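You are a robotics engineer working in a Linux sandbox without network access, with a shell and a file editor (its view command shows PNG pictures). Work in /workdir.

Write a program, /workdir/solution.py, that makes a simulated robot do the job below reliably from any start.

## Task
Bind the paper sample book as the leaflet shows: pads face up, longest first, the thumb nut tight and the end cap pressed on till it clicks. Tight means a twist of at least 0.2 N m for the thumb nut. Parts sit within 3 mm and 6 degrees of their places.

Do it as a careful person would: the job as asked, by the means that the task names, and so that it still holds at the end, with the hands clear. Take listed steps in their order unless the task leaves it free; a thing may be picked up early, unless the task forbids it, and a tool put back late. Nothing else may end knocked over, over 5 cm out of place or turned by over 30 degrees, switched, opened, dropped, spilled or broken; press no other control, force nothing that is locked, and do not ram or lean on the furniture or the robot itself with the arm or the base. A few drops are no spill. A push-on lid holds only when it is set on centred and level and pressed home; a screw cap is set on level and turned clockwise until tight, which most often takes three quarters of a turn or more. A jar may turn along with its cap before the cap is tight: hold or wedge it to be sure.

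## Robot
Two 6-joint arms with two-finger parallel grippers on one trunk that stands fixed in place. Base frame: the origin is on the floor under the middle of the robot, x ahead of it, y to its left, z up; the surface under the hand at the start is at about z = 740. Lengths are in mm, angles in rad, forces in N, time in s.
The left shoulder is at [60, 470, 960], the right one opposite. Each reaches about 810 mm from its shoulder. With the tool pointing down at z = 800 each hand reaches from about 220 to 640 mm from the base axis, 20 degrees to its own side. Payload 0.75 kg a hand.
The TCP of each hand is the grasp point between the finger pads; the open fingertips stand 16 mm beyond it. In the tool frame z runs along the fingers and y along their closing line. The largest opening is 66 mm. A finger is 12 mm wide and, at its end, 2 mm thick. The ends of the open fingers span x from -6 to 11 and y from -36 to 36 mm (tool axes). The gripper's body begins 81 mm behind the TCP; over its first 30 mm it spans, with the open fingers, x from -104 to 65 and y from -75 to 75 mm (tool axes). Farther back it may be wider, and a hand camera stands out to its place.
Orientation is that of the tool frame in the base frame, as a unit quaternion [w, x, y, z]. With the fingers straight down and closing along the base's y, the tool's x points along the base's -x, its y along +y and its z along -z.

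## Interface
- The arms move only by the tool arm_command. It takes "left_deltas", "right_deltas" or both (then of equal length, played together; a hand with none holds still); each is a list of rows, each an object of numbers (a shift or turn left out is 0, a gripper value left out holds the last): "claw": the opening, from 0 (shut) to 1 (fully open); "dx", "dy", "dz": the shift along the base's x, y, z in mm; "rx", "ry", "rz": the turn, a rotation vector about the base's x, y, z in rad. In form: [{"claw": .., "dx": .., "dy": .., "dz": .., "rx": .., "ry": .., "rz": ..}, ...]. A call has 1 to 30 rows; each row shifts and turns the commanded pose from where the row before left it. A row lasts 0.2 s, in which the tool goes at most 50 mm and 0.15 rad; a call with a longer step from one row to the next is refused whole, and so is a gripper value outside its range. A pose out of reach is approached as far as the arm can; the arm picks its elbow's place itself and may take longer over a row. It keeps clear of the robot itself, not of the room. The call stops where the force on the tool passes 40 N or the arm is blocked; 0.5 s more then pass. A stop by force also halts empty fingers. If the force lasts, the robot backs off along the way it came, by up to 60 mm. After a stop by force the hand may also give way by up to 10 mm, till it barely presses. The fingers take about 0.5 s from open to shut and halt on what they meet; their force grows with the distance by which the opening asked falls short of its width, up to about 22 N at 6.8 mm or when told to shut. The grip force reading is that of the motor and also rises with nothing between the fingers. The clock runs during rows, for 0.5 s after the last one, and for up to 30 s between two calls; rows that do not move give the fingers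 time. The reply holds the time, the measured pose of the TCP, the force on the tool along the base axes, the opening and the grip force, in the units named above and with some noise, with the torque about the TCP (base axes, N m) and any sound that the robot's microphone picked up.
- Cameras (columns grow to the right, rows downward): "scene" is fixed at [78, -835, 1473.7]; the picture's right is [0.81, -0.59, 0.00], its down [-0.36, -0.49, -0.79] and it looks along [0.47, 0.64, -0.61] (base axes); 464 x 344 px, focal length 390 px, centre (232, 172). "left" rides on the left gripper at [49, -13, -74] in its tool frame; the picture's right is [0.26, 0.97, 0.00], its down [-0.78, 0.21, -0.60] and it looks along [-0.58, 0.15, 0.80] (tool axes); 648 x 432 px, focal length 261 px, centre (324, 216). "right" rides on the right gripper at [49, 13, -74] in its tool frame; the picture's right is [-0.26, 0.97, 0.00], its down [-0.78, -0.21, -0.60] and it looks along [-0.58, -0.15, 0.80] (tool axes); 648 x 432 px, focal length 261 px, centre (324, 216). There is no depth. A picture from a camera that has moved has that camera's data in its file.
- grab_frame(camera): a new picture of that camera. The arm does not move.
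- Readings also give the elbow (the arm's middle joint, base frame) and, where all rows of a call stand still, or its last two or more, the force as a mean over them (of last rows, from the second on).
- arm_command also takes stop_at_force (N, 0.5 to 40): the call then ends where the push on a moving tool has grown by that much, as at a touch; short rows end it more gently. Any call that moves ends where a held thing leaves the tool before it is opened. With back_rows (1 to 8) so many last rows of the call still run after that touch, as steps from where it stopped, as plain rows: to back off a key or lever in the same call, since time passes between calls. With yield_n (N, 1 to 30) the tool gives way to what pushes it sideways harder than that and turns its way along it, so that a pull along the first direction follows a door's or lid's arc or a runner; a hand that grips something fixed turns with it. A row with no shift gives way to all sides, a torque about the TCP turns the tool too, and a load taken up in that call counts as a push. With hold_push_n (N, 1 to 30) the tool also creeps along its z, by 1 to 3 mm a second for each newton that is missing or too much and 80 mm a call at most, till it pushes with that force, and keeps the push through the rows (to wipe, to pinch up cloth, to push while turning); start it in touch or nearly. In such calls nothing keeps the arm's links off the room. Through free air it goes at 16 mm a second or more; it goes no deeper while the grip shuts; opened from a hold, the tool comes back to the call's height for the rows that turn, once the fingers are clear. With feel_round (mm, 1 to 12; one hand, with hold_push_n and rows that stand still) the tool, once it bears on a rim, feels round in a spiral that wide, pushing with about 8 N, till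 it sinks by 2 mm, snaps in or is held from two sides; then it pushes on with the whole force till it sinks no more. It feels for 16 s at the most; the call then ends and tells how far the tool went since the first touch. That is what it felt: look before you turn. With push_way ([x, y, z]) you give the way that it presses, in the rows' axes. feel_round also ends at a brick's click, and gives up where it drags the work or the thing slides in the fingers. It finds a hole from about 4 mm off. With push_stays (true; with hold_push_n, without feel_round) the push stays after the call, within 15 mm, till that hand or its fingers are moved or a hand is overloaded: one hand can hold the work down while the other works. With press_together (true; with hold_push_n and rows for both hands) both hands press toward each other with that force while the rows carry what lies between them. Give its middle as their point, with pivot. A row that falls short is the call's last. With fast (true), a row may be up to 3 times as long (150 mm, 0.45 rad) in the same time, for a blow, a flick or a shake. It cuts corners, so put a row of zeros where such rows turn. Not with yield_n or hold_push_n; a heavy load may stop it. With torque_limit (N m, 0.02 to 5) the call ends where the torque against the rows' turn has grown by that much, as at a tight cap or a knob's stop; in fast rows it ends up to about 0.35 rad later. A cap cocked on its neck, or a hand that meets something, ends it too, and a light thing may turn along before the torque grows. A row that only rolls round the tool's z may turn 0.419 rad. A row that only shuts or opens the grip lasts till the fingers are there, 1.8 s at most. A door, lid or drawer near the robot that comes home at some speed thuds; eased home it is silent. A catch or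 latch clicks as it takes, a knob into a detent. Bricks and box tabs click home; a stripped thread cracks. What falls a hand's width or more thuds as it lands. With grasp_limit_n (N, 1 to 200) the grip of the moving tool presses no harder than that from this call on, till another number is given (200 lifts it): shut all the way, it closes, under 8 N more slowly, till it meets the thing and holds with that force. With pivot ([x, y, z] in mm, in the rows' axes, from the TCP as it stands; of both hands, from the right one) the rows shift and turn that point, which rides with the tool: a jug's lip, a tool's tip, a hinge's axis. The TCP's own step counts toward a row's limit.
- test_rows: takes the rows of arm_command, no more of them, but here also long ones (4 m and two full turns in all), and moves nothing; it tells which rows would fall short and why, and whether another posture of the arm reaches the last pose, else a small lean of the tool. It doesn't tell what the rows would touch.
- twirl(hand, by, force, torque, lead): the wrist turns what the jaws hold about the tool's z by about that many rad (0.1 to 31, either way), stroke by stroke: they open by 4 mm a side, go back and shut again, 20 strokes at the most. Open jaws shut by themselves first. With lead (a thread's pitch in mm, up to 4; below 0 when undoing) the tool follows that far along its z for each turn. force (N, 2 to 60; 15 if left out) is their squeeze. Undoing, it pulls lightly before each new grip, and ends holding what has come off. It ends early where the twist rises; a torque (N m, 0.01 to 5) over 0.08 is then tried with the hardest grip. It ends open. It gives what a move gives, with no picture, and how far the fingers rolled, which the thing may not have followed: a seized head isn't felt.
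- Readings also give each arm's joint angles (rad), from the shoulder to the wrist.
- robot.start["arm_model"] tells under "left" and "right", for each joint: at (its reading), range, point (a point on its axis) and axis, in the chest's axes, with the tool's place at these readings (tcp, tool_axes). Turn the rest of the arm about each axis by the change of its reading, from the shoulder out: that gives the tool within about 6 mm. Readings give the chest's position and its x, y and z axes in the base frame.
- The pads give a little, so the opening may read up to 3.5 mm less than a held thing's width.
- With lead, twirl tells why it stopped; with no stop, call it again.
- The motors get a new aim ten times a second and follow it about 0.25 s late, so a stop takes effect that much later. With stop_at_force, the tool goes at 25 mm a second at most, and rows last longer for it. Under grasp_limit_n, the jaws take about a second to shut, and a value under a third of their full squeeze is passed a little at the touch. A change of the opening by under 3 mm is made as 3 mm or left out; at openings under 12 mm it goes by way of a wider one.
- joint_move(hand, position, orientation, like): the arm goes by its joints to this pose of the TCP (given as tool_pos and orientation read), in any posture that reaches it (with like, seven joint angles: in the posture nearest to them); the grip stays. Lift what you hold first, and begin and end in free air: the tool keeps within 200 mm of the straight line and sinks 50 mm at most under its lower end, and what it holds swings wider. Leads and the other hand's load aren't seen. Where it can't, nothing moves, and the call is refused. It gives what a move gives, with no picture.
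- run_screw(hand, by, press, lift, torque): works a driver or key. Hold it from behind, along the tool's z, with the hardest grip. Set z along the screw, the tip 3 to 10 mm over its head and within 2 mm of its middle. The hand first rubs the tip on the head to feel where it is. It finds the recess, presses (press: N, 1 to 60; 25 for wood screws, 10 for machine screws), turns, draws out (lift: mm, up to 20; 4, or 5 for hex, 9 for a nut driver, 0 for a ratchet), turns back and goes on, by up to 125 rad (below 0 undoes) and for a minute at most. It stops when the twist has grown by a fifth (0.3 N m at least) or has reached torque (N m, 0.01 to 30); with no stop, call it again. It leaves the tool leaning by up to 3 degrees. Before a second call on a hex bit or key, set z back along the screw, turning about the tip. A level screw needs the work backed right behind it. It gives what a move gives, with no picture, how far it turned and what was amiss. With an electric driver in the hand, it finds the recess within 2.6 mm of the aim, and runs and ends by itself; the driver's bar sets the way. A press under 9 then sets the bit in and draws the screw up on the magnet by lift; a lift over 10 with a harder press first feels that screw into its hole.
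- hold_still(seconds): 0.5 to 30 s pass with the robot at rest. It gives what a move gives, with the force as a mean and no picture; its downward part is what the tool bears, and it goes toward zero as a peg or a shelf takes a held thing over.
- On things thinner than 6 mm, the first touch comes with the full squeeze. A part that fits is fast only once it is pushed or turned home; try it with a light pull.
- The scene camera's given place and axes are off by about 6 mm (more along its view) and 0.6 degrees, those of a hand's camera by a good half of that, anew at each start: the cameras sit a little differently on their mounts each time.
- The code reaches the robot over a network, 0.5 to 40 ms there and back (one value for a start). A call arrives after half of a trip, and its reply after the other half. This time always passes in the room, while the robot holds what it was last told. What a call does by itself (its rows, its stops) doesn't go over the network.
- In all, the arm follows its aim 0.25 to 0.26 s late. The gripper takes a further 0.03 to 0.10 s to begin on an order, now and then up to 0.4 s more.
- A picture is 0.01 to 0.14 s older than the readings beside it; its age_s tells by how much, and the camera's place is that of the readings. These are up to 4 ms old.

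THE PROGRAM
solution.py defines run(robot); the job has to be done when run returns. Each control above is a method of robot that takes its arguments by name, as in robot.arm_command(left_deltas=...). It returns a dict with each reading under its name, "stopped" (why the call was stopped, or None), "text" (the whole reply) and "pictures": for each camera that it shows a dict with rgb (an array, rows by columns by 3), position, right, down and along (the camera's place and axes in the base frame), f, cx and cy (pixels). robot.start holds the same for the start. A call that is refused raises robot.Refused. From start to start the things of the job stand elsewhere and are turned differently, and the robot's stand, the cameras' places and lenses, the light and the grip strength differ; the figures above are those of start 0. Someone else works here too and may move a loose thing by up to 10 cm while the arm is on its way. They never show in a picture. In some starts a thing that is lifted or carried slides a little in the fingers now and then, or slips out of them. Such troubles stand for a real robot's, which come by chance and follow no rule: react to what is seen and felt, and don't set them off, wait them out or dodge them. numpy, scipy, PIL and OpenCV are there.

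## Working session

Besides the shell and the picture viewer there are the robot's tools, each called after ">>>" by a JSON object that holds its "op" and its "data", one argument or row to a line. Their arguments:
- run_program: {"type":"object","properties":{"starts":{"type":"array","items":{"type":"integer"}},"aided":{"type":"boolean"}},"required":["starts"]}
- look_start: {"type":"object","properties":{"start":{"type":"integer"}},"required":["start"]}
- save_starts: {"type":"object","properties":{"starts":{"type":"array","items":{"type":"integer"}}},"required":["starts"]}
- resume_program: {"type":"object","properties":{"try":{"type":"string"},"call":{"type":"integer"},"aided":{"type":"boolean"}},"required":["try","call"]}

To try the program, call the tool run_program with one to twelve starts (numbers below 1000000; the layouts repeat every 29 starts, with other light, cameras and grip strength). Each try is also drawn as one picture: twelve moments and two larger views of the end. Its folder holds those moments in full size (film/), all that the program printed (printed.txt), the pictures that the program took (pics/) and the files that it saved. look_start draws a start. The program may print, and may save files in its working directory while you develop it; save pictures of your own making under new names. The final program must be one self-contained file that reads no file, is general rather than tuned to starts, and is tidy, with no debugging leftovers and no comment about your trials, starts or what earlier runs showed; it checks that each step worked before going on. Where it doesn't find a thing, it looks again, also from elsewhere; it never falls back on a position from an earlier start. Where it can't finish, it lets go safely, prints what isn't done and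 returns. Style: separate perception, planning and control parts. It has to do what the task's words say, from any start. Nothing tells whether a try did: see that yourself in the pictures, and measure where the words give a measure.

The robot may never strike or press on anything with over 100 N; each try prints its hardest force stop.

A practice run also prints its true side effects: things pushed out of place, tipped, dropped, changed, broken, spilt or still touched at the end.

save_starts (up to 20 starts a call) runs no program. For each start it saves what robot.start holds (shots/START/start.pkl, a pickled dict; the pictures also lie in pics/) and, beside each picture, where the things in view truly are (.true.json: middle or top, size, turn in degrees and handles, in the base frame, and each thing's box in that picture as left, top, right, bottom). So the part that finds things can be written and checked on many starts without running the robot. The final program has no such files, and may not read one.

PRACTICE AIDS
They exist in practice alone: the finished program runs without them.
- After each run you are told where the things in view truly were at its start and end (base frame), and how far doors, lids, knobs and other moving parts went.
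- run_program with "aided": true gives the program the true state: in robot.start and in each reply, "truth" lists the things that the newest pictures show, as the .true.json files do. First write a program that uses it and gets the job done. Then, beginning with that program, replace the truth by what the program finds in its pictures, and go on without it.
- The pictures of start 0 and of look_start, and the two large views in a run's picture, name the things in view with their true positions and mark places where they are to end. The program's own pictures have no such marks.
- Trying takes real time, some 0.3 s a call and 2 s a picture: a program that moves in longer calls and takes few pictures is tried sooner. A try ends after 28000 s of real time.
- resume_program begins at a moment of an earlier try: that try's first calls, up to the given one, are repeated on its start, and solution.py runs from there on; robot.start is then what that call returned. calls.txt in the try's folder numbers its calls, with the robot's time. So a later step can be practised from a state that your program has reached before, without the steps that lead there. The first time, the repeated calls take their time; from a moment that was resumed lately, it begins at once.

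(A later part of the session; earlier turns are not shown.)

```bash
cd /workdir; ls; cat mk.sh; wc -l src/*.py; cat src/p10_geometry.py src/p20_things.py
```

```text
__pycache__
dev
mk.sh
old
pics
runs
shots
solution.py
src
start0
v
#!/bin/bash
cd /workdir; cat src/p*.py dev/trace.py $1 > solution.py; python3 -m py_compile solution.py; python3 -m pyflakes solution.py 2>/dev/null | head
   178 src/p10_geometry.py
   183 src/p20_things.py
   361 src/p30_perception.py
   118 src/p40_world.py
   130 src/p45_eyes.py
   401 src/p50_planning.py
   175 src/p60_control.py
   512 src/p70_task.py
  2058 total
"""Binds the paper sample book: pads, cover and clamp plate on the posts, then nut and end cap."""

import copy
from contextlib import suppress
from dataclasses import dataclass
from itertools import product

import cv2
import numpy as np
from scipy.spatial.transform import Rotation

# =============================================================================
# Geometry.  Lengths in mm, angles in rad, poses as 4 x 4 matrices.
# =============================================================================

UP = np.array([0.0, 0.0, 1.0])


def rotation(vector):
    return cv2.Rodrigues(np.array(vector, float))[0]


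def pose(turn=None, place=(0.0, 0.0, 0.0)):
    T = np.eye(4)
    if turn is not None:
        T[:3, :3] = turn
    T[:3, 3] = place
    return T


def shift(x=0.0, y=0.0, z=0.0):
    return pose(None, (x, y, z))


def spin(axis, angle):
    """Turn(s) about coordinate axis 0, 1 or 2; angle may be an array."""
    angle = np.asarray(angle, float)
    T = np.zeros(angle.shape + (4, 4))
    i, j = (axis + 1) % 3, (axis + 2) % 3
    T[..., axis, axis] = T[..., 3, 3] = 1.0
    T[..., i, i] = T[..., j, j] = np.cos(angle)
    T[..., j, i] = np.sin(angle)
    T[..., i, j] = -T[..., j, i]
    return T


def level(x, y, z, yaw):
    return shift(x, y, z) @ spin(2, yaw)


def from_axes(axes, place):
    """Pose from three axes that are only nearly orthonormal."""
    u, _, vt = np.linalg.svd(np.transpose(axes))
    return pose(u @ vt, place)


def inverse(T):
    out = np.zeros_like(T)
    R = np.swapaxes(T[..., :3, :3], -1, -2)
    out[..., :3, :3] = R
    out[..., :3, 3] = -(R @ T[..., :3, 3:])[..., 0]
    out[..., 3, 3] = 1.0
    return out


def carry(T, points):
    return points @ T[:3, :3].T + T[:3, 3]


def heading(T):
    return np.arctan2(T[..., 1, 0], T[..., 0, 0])


def slope(T):
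    """Angle between a pose's z axis and the vertical."""
    return float(np.arccos(np.clip(T[2, 2], -1.0, 1.0)))


def wrap(angle):
    return (angle + np.pi) % (2 * np.pi) - np.pi


def length(v):
    return np.linalg.norm(v, axis=-1)


def unit(v):
    return v / np.maximum(length(v), 1e-9)[..., None]


def difference(A, B):
    """Shift and rotation vector, in the base's axes, that take pose B to pose A."""
    turn = Rotation.from_matrix(A[:3, :3] @ B[:3, :3].T).as_rotvec()
    return np.r_[A[:3, 3] - B[:3, 3], turn]


def nudged(T, step):
    """Inverse of difference: pose T shifted and turned in the base's axes."""
    return pose(rotation(step[3:]) @ T[:3, :3], T[:3, 3] + step[:3])


def blend(A, B, share):
    return nudged(A, difference(B, A) * share)


class Chain:
    """Kinematics of one arm: waist, shoulder, elbow and a roll-pitch-roll wrist.

    Joint angles are those of the right arm; the left arm's readings are mirrored into them.
    """

    JOINTS = [0, 1, 3, 4, 5, 6]
    AXES = (2, 1, 1, 2, 1, 2)

    def __init__(self, model, chest):
        points = np.array(model["point"])[self.JOINTS] + chest[2] * UP
        mirror = np.sign(model["axis"][0][2])
        self.signs = np.array([mirror, 1, 1, mirror, 1, mirror])
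        self.limits = np.array(model["range"])[self.JOINTS]
        self.zero = np.zeros(6)
        self.base = shift(*points[1])
        upper = points[2] - points[1]
        self.upper = length(upper)
        self.fore = length(points[4] - points[2])
        self.hand = shift(z=length(model["tcp"] + chest[2] * UP - points[4]))
        at = self.angles(model["at"])
        self.crook = np.arctan2(upper[0] * np.cos(at[0]) + upper[1] * np.sin(at[0]), upper[2]) - at[1]

    def angles(self, reading):
        return np.array(reading)[self.JOINTS] * self.signs

    def reading(self, q):
        return np.insert(q * self.signs, 2, 0.0).tolist()

    def corrected(self, errors):
        """This arm with errors in its joints' zeros, its base, its links and its hand."""
        other = copy.copy(self)
        other.zero = errors[:6]
        other.base = nudged(self.base, errors[6:12])
        other.upper, other.fore = self.upper + errors[12], self.fore + errors[13]
        other.hand = self.hand @ nudged(np.eye(4), errors[14:20] + errors[20:26])
        return other

    def frames(self, q):
        """Frames of the six joints and of the tool."""
        links = [np.eye(4)] * 6
        links[2] = shift(self.upper * np.sin(self.crook), 0.0, self.upper * np.cos(self.crook))
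        links[3] = shift(z=self.fore)
        T, out = self.base, []
        for link, axis, angle in zip(links, self.AXES, q + self.zero):
            T = T @ link @ spin(axis, angle)
            out.append(T)
        return out + [T @ self.hand]

    def tool(self, q):
        return self.frames(q)[-1]

    def jacobian(self, q):
        frames = self.frames(q)
        axes = np.array([F[:3, k] for F, k in zip(frames, self.AXES)])
        levers = frames[-1][:3, 3] - np.array([F[:3, 3] for F in frames[:6]])
        return np.vstack([np.cross(axes, levers).T, axes.T])

    def solve(self, T):
        """Elbow-up joint angles for tool pose(s) T, and how much reach (mm) is left over."""
        T = inverse(self.base) @ T @ inverse(self.hand)
        wrist = T[..., :3, 3]
        a, b = self.upper, self.fore
        span = np.clip(length(wrist), 50.0, a + b - 0.01)
        bend = np.arccos((span * span - a * a - b * b) / (2 * a * b))
        lift = np.arctan2(b * np.sin(bend), a + b * np.cos(bend))
        waist = np.arctan2(wrist[..., 1], wrist[..., 0])
        shoulder = np.arctan2(length(wrist[..., :2]), wrist[..., 2]) - lift - self.crook
        elbow = bend + self.crook
        W = inverse(spin(2, waist) @ spin(1, shoulder + elbow)) @ T
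        q = np.stack([waist, shoulder, elbow, np.arctan2(W[..., 1, 2], W[..., 0, 2]),
                      np.arccos(np.clip(W[..., 2, 2], -1, 1)), np.arctan2(W[..., 2, 1], -W[..., 2, 0])], axis=-1)
        return wrap(q - self.zero), a + b - length(wrist)


# =============================================================================
# The things of the job, as the leaflet shows them.  A part's frame lies on its
# underside at its first hole, with x toward its far end.  The stand's frame
# lies on its base at the tall post, so a bound part is just raised from there.
# =============================================================================

TABLE = 740.0
REST = TABLE + 12.0
POST_PITCH = 28.0
BASE = 14.0
TALL_POST = 100.0
SHORT_POST = 73.0
WORK_AREA = np.array([[230.0, -760.0], [810.0, 540.0]])


@dataclass(frozen=True)
class Colour:
    """Log ratios red/green and green/blue and a range of brightness, all relative to the table's."""
    red: float
    yellow: float
    spread: float
    darkest: float = 0.15
    lightest: float = 4.0
    also: "Colour" = None  # another look of the same stuff

    def likeness(self, rgb, least_spread=0.0):
        red, green, blue = np.moveaxis(rgb + 0.024, -1, 0)
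        off = np.hypot(np.log(red / green) - self.red, np.log(green / blue) - self.yellow) / max(self.spread, least_spread)
        light = (red + green + blue) / 3
        like = 1.0 / (1.0 + off ** 4 + (self.darkest / light) ** 8 + (light / self.lightest) ** 8)
        return np.maximum(like, self.also.likeness(rgb)) if self.also else like


BLACK = Colour(0.0, 0.0, 0.25, 0.0, 0.5)
BRASS = Colour(0.26, 1.05, 0.28, 0.1, also=Colour(0.1, 0.6, 0.45, 1.05))  # it may glint
SHADED_BRASS = Colour(0.27, 1.4, 0.3, 0.08, also=BRASS)
STEEL = Colour(0.0, 0.0, 0.2, 0.1)
WOOD = Colour(0.24, 0.3, 0.12, 0.12)
BARE = Colour(0.0, 0.0, 0.06, 0.42)


class Solid:
    """An upright prism on the x axis: a box, or a rod where no width is given."""

    def __init__(self, colour, back, front, bottom, top, width=None, bevel=0.0, knurl=0.0, trust=1.0):
        self.colour, self.round, self.bevel, self.knurl = colour, width is None, bevel, knurl
        half = (front - back if self.round else width) / 2
        self.low, self.high = np.array([back, -half, bottom]), np.array([front, half, top])
        self.middle = (self.low + self.high) / 2
        if self.round:
            self.normals = circle(int(np.clip(4 * half, 16, 53)))
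            self.rim = self.middle * [1, 1, 0] + half * self.normals
            self.weights = np.full(len(self.rim), trust)
        else:
            corners = np.array([[back, -half, 0], [front, -half, 0], [front, half, 0], [back, half, 0]])
            sides = [np.linspace(a, b, int(length(b - a) / 3) + 4)[1:-1] for a, b in zip(corners, np.roll(corners, -1, 0))]
            self.rim = np.vstack(sides)
            counts = np.array([len(side) for side in sides])
            self.normals = np.repeat([[0.0, -1, 0], [1, 0, 0], [0, 1, 0], [-1, 0, 0]], counts, axis=0)
            self.weights = trust * np.repeat(np.minimum(1.0, 18.0 / counts), counts)  # a side's samples share errors

    def skin(self):
        """Points that stand for it as an obstacle: its top, and the axis of a tall one."""
        axis = np.linspace(self.middle * [1, 1, 0], self.middle * [1, 1, 0] + self.high[2] * UP, 12)
        if self.round:
            return np.vstack([self.rim[::2] + self.high[2] * UP, axis])
        xs, ys = (np.linspace(a, b, int((b - a) / 9) + 2) for a, b in zip(self.low[:2], self.high[:2]))
        return np.array(list(product(xs, ys, [self.high[2]])))

    def hull(self):
        return np.vstack([self.rim + z * UP for z in (self.low[2], self.high[2])])

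    def outside(self, points):
        """How far points lie outside this solid's box."""
        return np.maximum(self.low - points, points - self.high).max(axis=-1)

    def hides(self, eye, points):
        """Which points lie behind or in this solid's box, seen from the eye."""
        way = points - eye
        way = np.where(np.abs(way) < 1e-6, 1e-6, way)
        a, b = (self.low - eye) / way, (self.high - eye) / way
        enter, leave = np.minimum(a, b).max(axis=1), np.maximum(a, b).min(axis=1)
        return (enter < leave) & (enter < 1.0 - 1.0 / length(way)) & (leave > 0.0)


def circle(count):
    angles = np.arange(count) * 2 * np.pi / count
    return np.c_[np.cos(angles), np.sin(angles), np.zeros(count)]


@dataclass(eq=False)
class Thing:
    name: str
    solids: list
    holes: tuple = ()
    bore: float = 3.45
    labelled: bool = False

    @property
    def body(self):
        return self.solids[0]

    @property
    def is_stand(self):
        return self.name == STAND.name

    @property
    def size(self):
        return self.body.high - self.body.low

    def twin(self, T, like):
        """Of the poses in which a round or symmetric thing looks as at T, the one nearest to another."""
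        turn = heading(inverse(T) @ like)
        if not self.body.round:
            turn = np.pi * np.round(turn / np.pi)
        return T @ shift(self.body.middle[0]) @ spin(2, turn) @ shift(-self.body.middle[0])

    def hull(self):
        return np.vstack([solid.hull() for solid in self.solids])

    def face(self, eye):
        """Points on the plain part of the face that it shows to an eye."""
        body = self.body
        z = np.clip(eye[2], body.low[2] + 1.0, body.high[2] - 1.0)
        if body.round:
            return 0.6 * body.rim + z * UP
        xs = np.arange(body.low[0] + 4.0, body.high[0] - (14.0 if self.labelled else 3.0), 6.0)
        return np.array([[x, y * body.high[1], z] for x in xs for y in (-0.85, -0.5, 0.5, 0.85)])

    def mouths(self, eye):
        """The middles of the holes that an eye looks into."""
        steep = unit(eye - self.body.middle)[2]
        return [np.array([x, 0.0, self.body.high[2] * (steep > 0.0)]) for x in self.holes if abs(steep) > 0.3]

    def stances(self):
        """Turns about its middle into the ways in which it may lie after a fall, the right way first."""
        if self.body.round:
            turns = [np.eye(4), spin(0, np.pi)] + list(spin(2, np.arange(8) * np.pi / 4) @ spin(1, np.pi / 2))
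        else:
            tilts = [np.eye(4)] + [spin(axis, angle) for axis in (0, 1) for angle in (0.35, -0.35, 0.8, -0.8)]
            turns = [tilt @ spin(0, over) for tilt in tilts for over in (0.0, np.pi)[:1 + self.labelled]]
        turns = [shift(*self.body.middle) @ turn @ shift(*-self.body.middle) for turn in turns]
        return [shift(z=-carry(turn, self.hull())[:, 2].min()) @ turn for turn in turns]


def slab(name, colour, long, width=48.0, thick=7.0, labelled=True):
    return Thing(name, [Solid(colour, -14.0, long - 14.0, 0.0, thick, width)], (0.0, POST_PITCH), labelled=labelled)


STAND = Thing("stand", [Solid(BLACK, -24.9, 165.4, -BASE, 0.0, 69.7, bevel=0.5),
                        Solid(STEEL, -3.0, 3.0, 0.0, TALL_POST, bevel=0.1),
                        Solid(STEEL, POST_PITCH - 3.0, POST_PITCH + 3.0, 0.0, SHORT_POST, bevel=0.1)])
PLATE = slab("clamp plate", BRASS, 56.0, 26.0, 6.0, labelled=False)
SLABS = [slab("white pad", Colour(-0.018, -0.064, 0.037, 0.5), 168.0),
         slab("pink pad", Colour(0.28, -0.18, 0.13), 157.0),
         slab("yellow pad", Colour(0.01, 0.64, 0.17), 146.0),
         slab("blue pad", Colour(-0.24, -0.28, 0.15), 135.0),
         slab("green pad", Colour(-0.32, 0.32, 0.14), 124.0),
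         slab("orange pad", Colour(0.40, 0.64, 0.17), 113.0),
         slab("purple pad", Colour(0.21, -0.44, 0.14), 102.0),
         slab("cream pad", Colour(0.05, 0.155, 0.07, 0.5), 91.0),
         slab("red pad", Colour(0.89, 0.04, 0.25, 0.1), 80.0),
         slab("cover board", BLACK, 70.0, thick=5.0),
         PLATE]
NUT = Thing("thumb nut", [Solid(SHADED_BRASS, -13.25, 13.25, 4.5, 14.0, knurl=0.4),
                          Solid(SHADED_BRASS, -7.25, 7.25, 0.0, 4.5)], (0.0,), bore=3.0)
CAP = Thing("end cap", [Solid(BLACK, -7.5, 7.5, 0.0, 16.0, bevel=3.0)])
POST = Thing("post", [Solid(STEEL, -3.0, 3.0, 0.0, 26.0)])  # the piece by which the stand is dragged
PARTS = SLABS + [NUT, CAP]
THINGS = [STAND] + PARTS
SEATS = dict(zip(SLABS + [NUT], np.cumsum([0.0] + [part.size[2] for part in SLABS])))
SEATS[CAP] = TALL_POST - 9.0
THREAD_START = SEATS[NUT] + 6.0  # the nut slides down the post this far
LOAD = len(STAND.solids)  # which of a loaded stand's solids is the uppermost part


def loaded_stand(top):
    """The stand as it looks with a part uppermost; that part has some play on the posts."""
    (back, _, _), (front, half, thick) = top.body.low, top.body.high
    solid = Solid(top.body.colour, back, front, SEATS[top], SEATS[top] + thick, 2 * half, trust=0.15)
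    return Thing(STAND.name, STAND.solids + [solid])
```

```bash
cd /workdir; cat src/p30_perception.py
```

```text
# =============================================================================
# Perception: pictures of the hand cameras, and things fitted to their edges.
# =============================================================================

# Silhouette of a finger in the tool frame (y counts outward from the jaw's face):
# start, end, outward direction and number of samples of each straight piece.
FINGER_OUTLINE = [((7.65, 2.2, 15.8), (16.6, 21.0, -28.0), (1.0, 0.0, 0.0), 24),
                  ((6.5, 0.08, 15.5), (0.0, -0.07, 15.2), (0.0, -1.0, 0.2), 6),
                  ((-2.2, 0.08, 14.5), (-22.2, 5.65, -40.56), (-1.0, 0.0, 0.0), 24)]
FINGERTIP = np.array([2.5, 0.0, 15.5])
EDGE_NOISE = 0.7  # px, with room for errors that neighbouring samples share
OUTLINE, FOOT, CREASE, HOLE = range(4)


@dataclass
class Edges:
    """Samples of a thing's edges in its own frame."""
    points: np.ndarray
    tangents: np.ndarray
    outward: np.ndarray
    kinds: np.ndarray
    solids: np.ndarray
    weights: np.ndarray

    @staticmethod
    def joined(pieces):
        def column(k, shape):
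            return np.concatenate([np.broadcast_to(p[k], (len(p[0]),) + shape) for p in pieces])
        return Edges(*(column(k, (3,) if k < 3 else ()) for k in range(6)))

    @property
    def outline(self):
        return (self.kinds <= FOOT) & ((self.solids == 0) | (self.solids == LOAD))

    def only(self, which):
        return Edges(*(column[which] for column in vars(self).values()))


def edges_of(thing, eye, focal):
    """The edges that a thing shows to an eye, which is given in the thing's frame."""
    pieces = []
    for k, solid in enumerate(thing.solids):
        normals, tangents = solid.normals, np.cross(UP, solid.normals)
        beside = solid.low[2] < eye[2] < solid.high[2]
        for z, way in ((solid.high[2], UP), (solid.low[2], -UP)):
            if k > 0 and (solid.middle - thing.body.middle) @ way < 0.0:
                continue  # this end is joined to the body
            rim = solid.rim + z * UP
            facing = ((eye - rim) * normals).sum(axis=1)
            side_pixels = (solid.high[2] - solid.low[2]) * facing * focal / ((eye - rim) ** 2).sum(axis=1)
            far, near, wide = facing <= 0, facing > 0, (side_pixels > 3.5) & (solid.bevel == 0.0)
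            shown = (eye[2] - z) * way[2] > 0.0
            if way[2] > 0.0:
                rim += solid.bevel * ((1.0 if shown else -1.0) * unit(np.cross(tangents, eye - rim)) - normals - UP)
            if shown:
                pieces += [(rim[far], tangents[far], normals[far], OUTLINE, k, solid.weights[far]),
                           (rim[wide], tangents[wide], normals[wide], CREASE, k, 0.5 * solid.weights[wide])]
            else:
                kind, trust = (OUTLINE, 1.0) if beside else (FOOT, 0.2)
                pieces.append((rim[near], tangents[near], way, kind, k, trust * solid.weights[near]))
        if solid.round:
            heights = np.arange(solid.low[2] + 1.5, solid.high[2] - solid.bevel, 2.5)
            for sign in (1.0, -1.0):
                side = sign * unit(np.cross(UP, eye - solid.middle))
                flank = solid.middle * [1, 1, 0] + solid.high[1] * side + heights[:, None] * UP
                pieces.append((flank, UP, side, OUTLINE, k, min(1.0, 15.0 / len(flank))))
    ring = circle(16)
    pieces += [(thing.bore * ring + mouth, np.cross(UP, ring), -ring, HOLE, 0, 1.0) for mouth in thing.mouths(eye)]
    edges = Edges.joined(pieces)
    lettering = thing.labelled & (edges.points[:, 0] > thing.body.high[0] - 1.0) & (edges.kinds == CREASE)
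    return edges.only(~lettering & ((edges.solids == 0) | ~thing.body.hides(eye, edges.points)))


def finger_edges(opening):
    pieces = []
    for mirror in (np.array([1.0, 1.0, 1.0]), np.array([1.0, -1.0, 1.0])):
        for start, end, outward, count in FINGER_OUTLINE:
            points = np.linspace(start, end, count + 4)[2:-2] + [0.0, opening / 2, 0.0]
            pieces.append((points * mirror, unit(np.subtract(end, start)) * mirror, outward * mirror, OUTLINE, 0, 1.0))
    return Edges.joined(pieces)


class View:
    """What a hand camera at a given pose can see."""

    def __init__(self, shot, camera):
        self.camera = camera
        self.focal = shot["f"]
        self.centre = np.array([shot["cx"], shot["cy"]]) - 0.5
        self.clear = np.zeros(shot["rgb"].shape[:2], np.uint8)
        self.clear[4:-4, 4:-4] = 1

    @property
    def eye(self):
        return self.camera[:3, 3]

    def project(self, points):
        seen = carry(inverse(self.camera), points)
        return self.focal * seen[..., :2] / np.maximum(seen[..., 2:], 1.0) + self.centre

    def cast(self, pixels, z):
        """Where the pixels' rays meet the level z."""
        rays = np.c_[(pixels - self.centre) / self.focal, np.ones(len(pixels))] @ self.camera[:3, :3].T
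        return self.eye + rays * ((z - self.eye[2]) / np.minimum(rays[:, 2:], -0.02))

    def mask_fingers(self, tool, opening):
        (tip, top, _, _), _, (corner, bottom, _, _) = FINGER_OUTLINE
        outline = np.array([np.add(top, 0.55 * np.subtract(top, tip)), tip, corner, bottom]) + [0.0, opening / 2, 0.0]
        hidden = np.zeros_like(self.clear)
        for mirror in (1.0, -1.0):
            pixels = self.project(carry(tool, outline * [1.0, mirror, 1.0]))
            beyond = [pixels[-1] + [0, 500], pixels[0] + [0, 900]]
            cv2.fillPoly(hidden, [np.vstack([pixels, beyond]).round().astype(np.int32)], 1)
        self.clear &= 1 - cv2.dilate(hidden, np.ones((7, 7), np.uint8))

    def shows(self, points, others=()):
        """Which points are in the picture and not behind the fingers or other (thing, pose) pairs."""
        pixels = np.clip(self.project(points).round(), 0, np.array(self.clear.shape[::-1]) - 1).astype(int)
        shown = self.clear[pixels[:, 1], pixels[:, 0]] > 0
        for thing, T in others:
            own = inverse(T)
            for solid in thing.solids:
                shown &= ~solid.hides(carry(own, self.eye), carry(own, points))
        return shown

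    def edges(self, thing, T, screens):
        """The edges of a thing at T that are in view, and their share of its outline."""
        edges = edges_of(thing, carry(inverse(T), self.eye), self.focal)
        shown = self.shows(carry(T, edges.points), screens(T))
        return edges.only(shown), shown[edges.outline].mean()

    def normals(self, edges, T):
        """The edges' pixels, and the outward normals there."""
        at = self.project(carry(T, edges.points))
        across = unit(self.project(carry(T, edges.points + 0.2 * edges.tangents)) - at)[:, ::-1] * [1.0, -1.0]
        outward = self.project(carry(T, edges.points + 0.2 * edges.outward)) - at
        return at, across * np.sign((outward * across).sum(axis=1))[:, None]

    def sensitivity(self, points, normals, T):
        """How far edge points move along their normals in the picture as the pose T is nudged."""
        seen = carry(inverse(self.camera), points)
        depth = np.maximum(seen[:, 2:], 1.0)
        slopes = np.c_[normals, -(normals * seen[:, :2]).sum(axis=1, keepdims=True) / depth] * self.focal / depth
        slopes = slopes @ self.camera[:3, :3].T
        return np.c_[slopes, np.cross(points - T[:3, 3], slopes)]

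    def doubt(self, thing, T, screens):
        """How poorly this view would place a level thing at T, or the stand's tall post's tip, in mm."""
        edges, share = self.edges(thing, T, screens)
        centre = T @ shift(z=TALL_POST * thing.is_stand)
        J = self.sensitivity(carry(T, edges.points), self.normals(edges, T)[1], centre)
        weights = edges.weights * np.where(edges.solids > 0, 0.3, 1.0) / EDGE_NOISE ** 2
        prior = np.diag(np.array([10.0, 10.0, 2.0, 0.015, 0.015, 0.001 if thing.body.round else 0.1]) ** -2.0)
        spread = np.diag(np.linalg.inv(J.T @ (J * weights[:, None]) + prior))
        return np.sqrt(spread[:2].sum() + 0.1 * spread[2] + 30.0 ** 2 * spread[5]) + 0.5 * (1.0 - share) ** 2


class Picture(View):
    """A hand camera's picture, scaled so that the bare table reads 1 in each channel."""

    def __init__(self, shot, camera, white):
        super().__init__(shot, camera)
        self.image = cv2.GaussianBlur(shot["rgb"].astype(np.float32), (0, 0), 0.6) / white

    def balance(self):
        """Scales the picture by the table's colour in it, where enough of that shows; gives the factor."""
        pixels = np.argwhere(self.clear[::4, ::4])[:, ::-1] * 4
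        spots = self.cast(pixels, TABLE)[:, :2]
        pixels = pixels[((spots > WORK_AREA[0] + 50) & (spots < WORK_AREA[1] - 130)).all(axis=1)]
        if self.eye[2] < TABLE + 260.0 or len(pixels) < 1500:
            return np.ones(3, np.float32)
        colours = self.image[pixels[:, 1], pixels[:, 0]]
        light = colours.mean(axis=1)
        table = np.median(colours[light > 0.7 * np.percentile(light, 90)], axis=0)
        self.image /= table
        return table

    def colours(self, pixels):
        grid = pixels.reshape(len(pixels), -1, 2).astype(np.float32)
        found = cv2.remap(self.image, grid, None, cv2.INTER_LINEAR, borderMode=cv2.BORDER_REPLICATE)
        return found.reshape(pixels.shape[:-1] + (3,))

    def trace(self, edges, colours, T, reach):
        """Looks across each edge for a change of colour: normals, places along them, and which were found."""
        at, across = self.normals(edges, T)
        steps = np.arange(-reach - 2.5, reach + 2.51, 0.5)
        line = at[:, None] + steps[:, None] * across[:, None]
        along = across[:, ::-1] * [1.0, -1.0] * np.where(edges.kinds == HOLE, 0.3, 1.0)[:, None]
        profile = sum(self.colours(line + k * along[:, None]) for k in (-1, 0, 1)) / 3
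        like = np.zeros(profile.shape[:2])
        for k, colour in enumerate(colours):
            like[edges.solids == k] = colour.likeness(profile[edges.solids == k])
        change = length(profile[:, 2:] - profile[:, :-2])
        before, peak, after = change[:, 2:-4], change[:, 3:-3], change[:, 4:-2]
        inside, outside = like[:, :-8], like[:, 8:] * (edges.kinds <= FOOT)[:, None]
        steps = steps[4:-4]
        merit = (np.minimum(peak, 0.15) * ((peak >= before) & (peak > after)) * (0.05 + inside) * (1.0 - 0.7 * outside)
                 * np.exp(-0.5 * (steps / reach) ** 2))
        best = np.arange(len(at)), merit.argmax(axis=1)
        bend = np.minimum((before - 2 * peak + after)[best], -1e-6)
        offsets = steps[best[1]] + np.clip(0.25 * (before - after)[best] / bend, -0.25, 0.25)
        return across, (at * across).sum(axis=1) + offsets, (merit[best] > 0.004) & (peak[best] > 0.02)

    def align(self, edges_at, colours, guess, prior, reaches, ragged=0.0):
        """Moves a pose, of which a guess and its information are given, till its edges lie on the picture's."""
        T = guess
        for reach in reaches:
            edges = edges_at(T)
            if len(edges.points) < 8:
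                return None
            normals, places, found = self.trace(edges, colours, T, reach)
            for scale in np.maximum(0.35 + ragged, reach * np.array([0.4, 0.25, 0.15, 0.1])):
                points = carry(T, edges.points)
                misses = places - (self.project(points) * normals).sum(axis=1)
                J = self.sensitivity(points, normals, T)
                weights = found * edges.weights / (1.0 + (misses / scale) ** 2) / max(EDGE_NOISE, 2 * scale) ** 2
                information = J.T @ (J * weights[:, None])
                pull = J.T @ (weights * misses)
                step = np.linalg.solve(information + prior, pull - prior @ difference(T, guess))
                T = nudged(T, step)
        matched = found & (np.abs(misses) < np.where((edges.kinds == FOOT) | (edges.solids == LOAD), 1.9, 0.9) + ragged)
        return Sighting(T, information, pull - information @ step, edges, matched)

    def fit(self, thing, guess, spread, screens, axes=np.eye(3)):
        """Fits a thing within a spread, in the given axes, of a guess; screens gives what may hide it at a pose."""
        slack = 1.5 * min(12.0, max(spread[:3])) + 0.4 * max(spread[3:]) * thing.size[0] * (not thing.body.round)
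        scale = self.focal / length(guess[:3, 3] - self.eye)
        reach, ragged = np.clip(slack * scale, 3.0, 18.0), thing.body.knurl * scale
        reaches = [r for r in (reach, reach / 2, reach / 4) if r >= 3.0] + [2.0 + ragged] * 2
        colours = [solid.colour for solid in thing.solids]
        root = np.kron(np.eye(2), axes) / spread
        sighting = self.align(lambda T: self.edges(thing, T, screens)[0], colours, guess, root @ root.T, reaches, ragged)
        return sighting and self.judge(thing, sighting, screens)

    def judge(self, thing, sighting, screens):
        """Rates a fit by its outline, its colour, and its holes or posts."""
        body, edges, T = thing.body, sighting.edges, sighting.pose
        others, eye = screens(T), carry(inverse(T), self.eye)
        face = carry(T, thing.face(eye))
        face = face[np.all([self.shows(face + 2.5 * way, others) for way in circle(4)], axis=0)]
        if edges.outline.sum() < 8 or len(face) < 3 * (not thing.is_stand):
            return None
        fill = body.colour.likeness(self.colours(self.project(face)), 0.055).mean() if len(face) > 2 else 1.0
        rim = edges.only(edges.outline & (edges.solids == 0))
        around = carry(T, rim.points) + 5.0 * self.normals(rim, T)[1] @ self.camera[:3, :2].T
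        around = around[self.shows(around, others)]
        sighting.spill = body.colour.likeness(self.colours(self.project(around))).mean() if len(around) > 2 else 0.0
        sighting.share = self.edges(thing, T, screens)[1]
        matched, ends = sighting.matched[edges.outline], np.abs(edges.tangents[edges.outline, 1]) > 0.5
        sides = [matched[side].mean() for side in (ends, ~ends) if side.sum() >= 6 and not body.round]
        sighting.score = (matched.mean() + min(sides, default=matched.mean())) / 2 * min(1.0, fill / 0.8)
        marks = [sighting.matched[edges.solids > 0].mean()] if (edges.solids > 0).sum() >= 10 else []
        for mouth in thing.mouths(eye):
            spots = carry(T, np.vstack([1.5 * circle(4), 6.0 * circle(8)]) + mouth)
            if self.shows(spots[:4], others).all():
                colours = np.log(self.colours(self.project(spots)) + 0.03)
                marks.append(min(1.0, np.median(length(colours[:4] - np.median(colours[4:], axis=0))) / 0.6))
        plain = not (thing.holes or thing.is_stand)
        sighting.marks = (sighting.score * (1.0 - sighting.spill)) ** 3 if plain else min(marks, default=0.0)
        return sighting

    def guesses(self, thing, body, purity):
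        """Rough poses for a thing, from the patches that have the colour of one of its solids."""
        size = body.high - body.low
        z = TABLE + BASE if thing.is_stand else TABLE if body.round else (TABLE + REST) / 2
        mask = ((body.colour.likeness(cv2.blur(self.image, (3, 3))) > purity) & self.clear).astype(np.uint8)
        mask = cv2.morphologyEx(mask, cv2.MORPH_OPEN, np.ones((3, 3), np.uint8))
        for contour in cv2.findContours(mask, cv2.RETR_EXTERNAL, cv2.CHAIN_APPROX_NONE)[0]:
            spots = self.cast(contour[:, 0], z + body.low[2] + 0.7 * size[2])[:, :2].astype(np.float32)
            centre, sides, angle = cv2.minAreaRect(spots)
            filled = cv2.contourArea(cv2.convexHull(spots)) / size[:2].prod()
            if not (0.22 < filled < 2.5 and (WORK_AREA[0] < centre).all() and (centre < WORK_AREA[1]).all()):
                continue
            for quarter in range(1 if body.round else 4):
                slack = size[:2] - (sides[::-1] if quarter % 2 else sides)
                if (slack < -10.0 - 0.25 * size[:2] - body.round * size[2]).any():
                    continue
                middle = level(*centre, z, np.radians(angle) + quarter * np.pi / 2)
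                for dx, dy in product(*([0.0] if gap < 12.0 else [-gap / 2, gap / 2] for gap in slack)):
                    yield middle @ shift(dx - body.middle[0], dy)

    def search(self, thing, screens, share):
        """The best sure sighting of a thing, with that share of it in view, anywhere in the picture."""
        spread = [14.0, 14.0, 20.0] + [0.2 if thing is PLATE else 0.05] * 2 + [0.08]
        for purity, body in product((0.5, 0.9), thing.solids[:1] + thing.solids[LOAD:]):
            sure = []
            for guess in self.guesses(thing, body, purity):
                if self.edges(thing, guess, screens)[1] > share - 0.15:
                    sighting = self.fit(thing, guess, spread, screens)
                    if sighting and sighting.sure and sighting.share > share and abs(sighting.pose[2, 3] - guess[2, 3]) < 45.0:
                        sure.append(sighting)
            if sure:
                return max(sure, key=lambda sighting: sighting.merit)
        return None

    def rails(self):
        """Points on the wooden rests in the picture."""
        wood = cv2.erode(((WOOD.likeness(cv2.blur(self.image, (3, 3))) > 0.5) & self.clear).astype(np.uint8), None)
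        spots = self.cast(np.argwhere(wood[::2, ::2])[:, ::-1] * 2, REST - 1.0)
        return np.unique(np.round(spots / 3.0) * 3.0, axis=0) * [1, 1, 0] + REST * UP

    def fit_fingers(self, tool, opening):
        edges = finger_edges(opening)
        return self.align(lambda T: edges.only(self.shows(carry(T, edges.points))), [BLACK], tool,
                          np.diag(np.repeat([3.0, 0.006], 3) ** -2.0), (45, 30, 15, 8, 4, 2, 2))


@dataclass
class Sighting:
    pose: np.ndarray
    information: np.ndarray  # what the edges alone tell about the pose
    pull: np.ndarray  # which way they would move it still
    edges: Edges
    matched: np.ndarray
    share: float = 0.0  # of its outline that is in view
    score: float = 0.0  # for its outline and its colour
    spill: float = 0.0  # how much of its colour there is outside it
    marks: float = 0.0  # for its holes or posts

    @property
    def merit(self):
        return self.score * (0.3 + 0.7 * self.marks) * (1.0 - self.spill)

    @property
    def fair(self):
        """Good enough for a thing that was expected there."""
        return self.score > 0.55 and self.share > 0.12

    @property
    def sure(self):
        return self.score * (1.0 - self.spill) > 0.55 and self.share > 0.3 and self.marks > 0.45


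class Floor:
    """A map of where the table has been seen bare."""

    CELL = 4.0

    def __init__(self):
        xs, ys = (np.arange(a - 60.0, b, self.CELL) for a, b in WORK_AREA.T)
        self.cells = np.stack(np.broadcast_arrays(xs[:, None], ys[None], TABLE), axis=-1)
        self.bare = np.zeros(self.cells.shape[:2], np.uint8)
        self.seen_from = np.full(self.bare.shape, 620.0)

    def note(self, picture):
        distance = length(self.cells - picture.eye)
        better = picture.shows(self.cells.reshape(-1, 3)).reshape(distance.shape) & (distance < self.seen_from)
        self.bare[better] = BARE.likeness(picture.colours(picture.project(self.cells)))[better] > 0.4
        self.seen_from[better] = distance[better]

    def index(self, points):
        cell = ((points[..., :2] - self.cells[0, 0, :2]) / self.CELL).round().astype(int)
        return tuple(np.clip(cell[..., k], 0, self.bare.shape[k] - 1) for k in (0, 1))

    def room(self, points, obstacles):
        """Distance from each point to the nearest place that is not bare or holds an obstacle."""
        free = cv2.medianBlur(self.bare, 3)
        free[self.index(obstacles)] = 0
        return self.CELL * cv2.distanceTransform(free, cv2.DIST_L2, 5)[self.index(points)]
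```

```bash
cd /workdir; cat src/p40_world.py src/p45_eyes.py
```

```text
class World:
    """Where the things are and how the arms truly stand: one Kalman filter, fed with sightings.

    Each arm has the errors of Chain.corrected; the last six change as the arm moves about.
    """

    ARM_SPREAD = np.array([0.02, 0.03, 0.03, 0.05, 0.03, 0.07] + [4.0] * 3 + [0.012, 0.012, 0.0] + [2.0] * 2
                          + [0.4] * 3 + [0.002] * 3 + [0.45] * 3 + [0.003] * 3)
    UNKNOWN = np.array([60.0] * 3 + [0.6] * 3)
    MODEL_ERROR = np.array([0.1] * 3 + [0.0015] * 3)
    BLUR = 0.003  # rad by which a thing may look too big or too small, and so too near or too far

    def __init__(self, chains):
        self.nominal = chains
        self.errors = {hand: np.zeros(26) for hand in chains}
        self.mounts = {}
        self.postures = {}
        self.poses = {}
        self.fallen = set()  # parts that may lie any way up
        self.floors = {**dict.fromkeys(PARTS, TABLE), **dict.fromkeys(SLABS[:-1], REST), STAND: TABLE + BASE}  # the likeliest
        self.slots = {hand: np.arange(26) + 26 * k for k, hand in enumerate(chains)}
        self.slots.update({thing: np.arange(6) + 26 * len(chains) + 6 * k for k, thing in enumerate(THINGS)})
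        self.P = np.diag(np.r_[np.tile(self.ARM_SPREAD, len(chains)), np.tile(self.UNKNOWN, len(THINGS))] ** 2)

    def chain(self, hand):
        return self.nominal[hand].corrected(self.errors[hand])

    def camera(self, hand):
        return self.chain(hand).tool(self.postures[hand]) @ self.mounts[hand]

    def moved(self, hand, q):
        """The arm looks from a new posture: what was learned about the last spot fades."""
        keep = np.exp(-length(q - self.postures.get(hand, q)) / 0.8 - 0.03)
        self.postures[hand] = q
        local = self.slots[hand][20:]
        self.errors[hand][20:] *= keep
        self.P[local] *= keep
        self.P[:, local] *= keep
        self.P[local, local] += (1.0 - keep ** 2) * self.ARM_SPREAD[20:] ** 2

    def put(self, thing, T, spread):
        """Starts anew with a thing at about this pose."""
        slot = self.slots[thing]
        self.poses[thing] = T
        self.P[slot], self.P[:, slot] = 0.0, 0.0
        self.P[slot, slot] = np.square(spread)

    def loosen(self, thing, spread):
        slot = self.slots[thing]
        self.P[slot, slot] += np.square(spread)

    def forget(self, thing):
        self.poses.pop(thing, None)

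    def dependence(self, hand, thing, T):
        """How the pose in which a thing appears to the camera depends on the filter's state."""
        q = self.postures[hand]
        held = inverse(self.chain(hand).tool(q)) @ T
        H = np.zeros((6, len(self.P)))
        H[:, self.slots[thing]] = np.eye(6)
        for column, step in zip(self.slots[hand], np.eye(26) * 1e-4):
            H[:, column] = -1e4 * difference(self.nominal[hand].corrected(self.errors[hand] + step).tool(q) @ held, T)
        return H

    def spread(self, hand, thing):
        H = self.dependence(hand, thing, self.poses[thing])
        return np.sqrt(np.diag(H @ self.P @ H.T))

    def correct(self, H, surprise, R, gate=np.inf):
        """A Kalman step, unless the surprise is beyond the gate."""
        S = H @ self.P @ H.T + R
        if surprise @ np.linalg.solve(S, surprise) > gate:
            return False
        gain = np.linalg.solve(S, H @ self.P).T
        step = gain @ surprise
        self.P -= gain @ H @ self.P
        self.P = (self.P + self.P.T) / 2
        for hand in self.errors:
            self.errors[hand] += step[self.slots[hand]]
        for thing in self.poses:
            self.poses[thing] = nudged(self.poses[thing], step[self.slots[thing]])
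        return True

    def observe(self, hand, thing, sighting):
        """Takes in a sighting; where it contradicts what was known, the thing has moved."""
        noise = np.linalg.inv(sighting.information + np.diag(self.UNKNOWN ** -2.0))
        R = noise + np.diag(self.MODEL_ERROR ** 2)
        H = self.dependence(hand, thing, sighting.pose)
        seen = sighting.pose
        ray = carry(seen, thing.body.middle) - self.camera(hand)[:3, 3]
        R[:3, :3] += np.outer(ray, ray) * (ray @ ray) * self.BLUR ** 2 / thing.size[:2].prod()
        if thing in self.poses and (thing.body.round or thing is PLATE):
            self.poses[thing] = thing.twin(self.poses[thing], seen)
        if thing not in self.poses or not self.correct(
                H, difference(seen, self.poses[thing]) + noise @ sighting.pull, R, 45.0):
            own = self.slots[hand]  # or else the arm is not quite as thought
            self.P[own, own] += (thing in self.poses) * (np.repeat([0.1, 0.0, 2.0], [14, 6, 6]) * self.ARM_SPREAD) ** 2
            self.put(thing, seen, self.UNKNOWN)
            self.correct(H, noise @ sighting.pull, R)
        for known in self.poses:
            self.settle(known)

    def settle(self, thing):
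        """A thing that may well lie level on the table or on a rest does so, and the stand always."""
        slot, rows = self.slots[thing], np.eye(len(self.P))
        gate = np.inf if thing is STAND else 14.0
        axis = self.poses[thing][:3, 2]
        rest = unit(axis * [1, 1, 0]) if thing.body.round and abs(axis[2]) < 0.7 else np.sign(axis[2]) * UP
        if self.P[slot[3], slot[3]] > 0.002 ** 2:
            if not self.correct(rows[slot[3:5]], np.cross(axis, rest)[:2], np.eye(2) * 0.001 ** 2, gate):
                return
        floor, unsure = self.floors[thing], thing is PLATE or thing in self.fallen
        for z, doubt in ((floor, 2.5 if unsure else np.inf), (TABLE + REST - floor, 1.0)):
            if 0.2 ** 2 < self.P[slot[2], slot[2]] < doubt ** 2:
                foot = carry(self.poses[thing], thing.hull())[:, 2].min() if rest[2] < 1.0 else self.poses[thing][2, 3]
                self.correct(rows[slot[2:3]], np.array([z - foot]), np.eye(1) * 0.15 ** 2, gate)


class Eyes:
    """Takes pictures and keeps the world up to date: loose things, held parts and bound ones."""

    def __init__(self, robot, world, arms):
        self.robot, self.world, self.arms = robot, world, arms
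        self.bound = {}  # part: its pose on the stand
        self.floor = Floor()
        self.rails = np.zeros((0, 3))  # points on the rests near the part in work
        self.shots, self.whites = {}, {}
        for hand, arm in arms.items():
            shot = self.shots[hand] = robot.start["pictures"][hand]
            white = np.percentile(shot["rgb"][:150], 70, axis=(0, 1)).astype(np.float32)
            picture = Picture(shot, from_axes([shot["right"], shot["down"], shot["along"]], shot["position"]), white)
            self.whites[hand] = [white * picture.balance()]
            world.mounts[hand] = inverse(picture.fit_fingers(arm.tool(), arm.opening).pose) @ picture.camera

    def places(self):
        """All known (thing, pose) pairs."""
        poses = dict(self.world.poses)
        if STAND in poses:
            poses.update({part: poses[STAND] @ T for part, T in self.bound.items()})
        poses.update({arm.held: arm.tool() @ arm.grip for arm in self.arms.values() if arm.held})
        return list(poses.items())

    def look_of(self, thing):
        slabs = [part for part in self.bound if part in SLABS]
        return loaded_stand(slabs[-1]) if thing is STAND and slabs else thing

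    def screens(self, thing, arm, tool=None):
        """Gives, for a pose of the thing, the things that may hide it from this arm's camera."""
        fixed = [(arm.held, (arm.tool() if tool is None else tool) @ arm.grip)] if arm.held not in (None, thing) else []
        if thing is STAND:
            return lambda T: fixed + [(part, T @ seat) for part, seat in self.bound.items()]
        fixed += [(other, T) for other, T in self.places() if other is not thing and (other is STAND or other in self.bound)]
        return lambda T: fixed

    def view(self, arm):
        view = View(self.shots[arm.hand], arm.tool() @ self.world.mounts[arm.hand])
        view.mask_fingers(arm.tool(), arm.opening)
        return view

    def picture(self, arm):
        hand = arm.hand
        arm.come_to_rest()
        shot = self.robot.grab_frame(camera=hand)["pictures"][hand]
        self.world.moved(hand, arm.q)
        white = np.median(self.whites[hand], axis=0)
        picture = Picture(shot, self.world.camera(hand), white)
        picture.mask_fingers(arm.tool(), arm.opening)
        if not arm.held:
            self.whites[hand].append(white * picture.balance())
        return picture

    def expected(self, arm, picture, thing):
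        """A fit of a thing near where it is thought to be."""
        spread = self.world.spread(arm.hand, thing) + np.array([2.0] * 3 + [0.01] * 3)
        return picture.fit(self.look_of(thing), self.world.poses[thing], np.minimum(spread, [12.0] * 3 + [0.15] * 3),
                           self.screens(thing, arm))

    def accept(self, arm, picture, thing, sighting):
        self.world.observe(arm.hand, thing, sighting)
        picture.camera = self.world.camera(arm.hand)

    def locate(self, arm, picture, thing, strict=False):
        """Looks for a loose thing, first where it was and then, if it should show there, in the whole picture."""
        look, sighting = self.look_of(thing), None
        if thing in self.world.poses:
            if picture.shows(carry(self.world.poses[thing], thing.body.rim)).mean() < (0.6 if strict else 0.1):
                return False
            sighting = self.expected(arm, picture, thing)
        if not (sighting and (sighting.sure or sighting.score > 0.85)):
            elsewhere = picture.search(look, self.screens(thing, arm), 0.8 if strict and look is thing else 0.3)
            if elsewhere and thing is STAND and thing in self.world.poses:
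                turned = abs(wrap(heading(elsewhere.pose) - heading(self.world.poses[thing])))
                elsewhere = elsewhere if turned < 2.4 else None  # else its ends are mixed up
            sighting = max(filter(None, [sighting, elsewhere]), key=lambda s: s.merit, default=None)
        if not (sighting and (sighting.sure if strict else sighting.fair)):
            return False
        self.accept(arm, picture, thing, sighting)
        return True

    def survey(self, arm, picture, things):
        for thing in things:
            if thing not in self.bound and all(thing is not other.held for other in self.arms.values()):
                self.locate(arm, picture, thing, strict=True)

    def confirm(self, arm, picture, thing):
        """Takes in a thing where it shows about where it was; tells whether it does."""
        sighting = self.expected(arm, picture, thing)
        seen = bool(sighting and sighting.share > 0.06 and sighting.score > 0.75)
        if seen:
            self.accept(arm, picture, thing, sighting)
        return seen

    def follow_stand(self, arm, picture, pushed=(0.0, 0.0)):
        """Takes in where the stand has got to, which a part on its post may have pushed, as far as it shows."""
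        far = length(pushed)
        if far > 1.5:
            self.world.poses[STAND] = self.world.poses[STAND] @ shift(*pushed)
        self.world.loosen(STAND, [0.7, 0.7, 0.0, 0.0, 0.0, 0.01 + far / 100.0])
        self.confirm(arm, picture, STAND)

    def measure_grip(self, arm, picture):
        """Finds how the held part sits in the fingers; only a clearly better fit shows that it has slid or turned."""
        part, tool = arm.held, arm.tool()
        pivot = tool @ shift(*FINGERTIP)
        kept, slid = [0.3] * 3 + [0.005] * 3, [2.5, 0.8, 2.5, 0.015, 0.02 if part.body.round else 0.06, 0.015]
        trials = [(np.zeros(3), kept), (np.zeros(3), slid)]
        if not part.body.round:
            trials += [((0.0, pitch, 0.0), slid) for pitch in (0.2, -0.2, 0.45, -0.45, 0.75, -0.75, 1.1, -1.1)]
            trials += [(yaw * arm.grip[:3, 2], [2.5, 1.5, 2.5, 0.04, 0.06, 0.04]) for yaw in (0.06, -0.06, 0.14, -0.14)]
        best = None
        for turn, spread in trials:
            guess = pivot @ pose(rotation(turn)) @ inverse(pivot) @ tool @ arm.grip
            sighting = picture.fit(part, guess, spread, self.screens(part, arm), tool[:3, :3])
            if sighting and sighting.score > (best.score + 0.08 if best else 0.0):
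                best = sighting
            if best and best.score > (0.92 if spread is kept else 0.8):
                break
        if best and best.fair:
            arm.grip = inverse(tool) @ best.pose
        return bool(best and best.fair)

    def on_stand(self, arm, picture, part, guess, spread):
        """The pose in the stand's frame in which a part is seen near a guess, if it is."""
        stand = self.world.poses[STAND]
        sighting = picture.fit(part, stand @ guess, spread, self.screens(part, arm))
        return inverse(stand) @ sighting.pose if sighting and sighting.score > 0.45 else None
```

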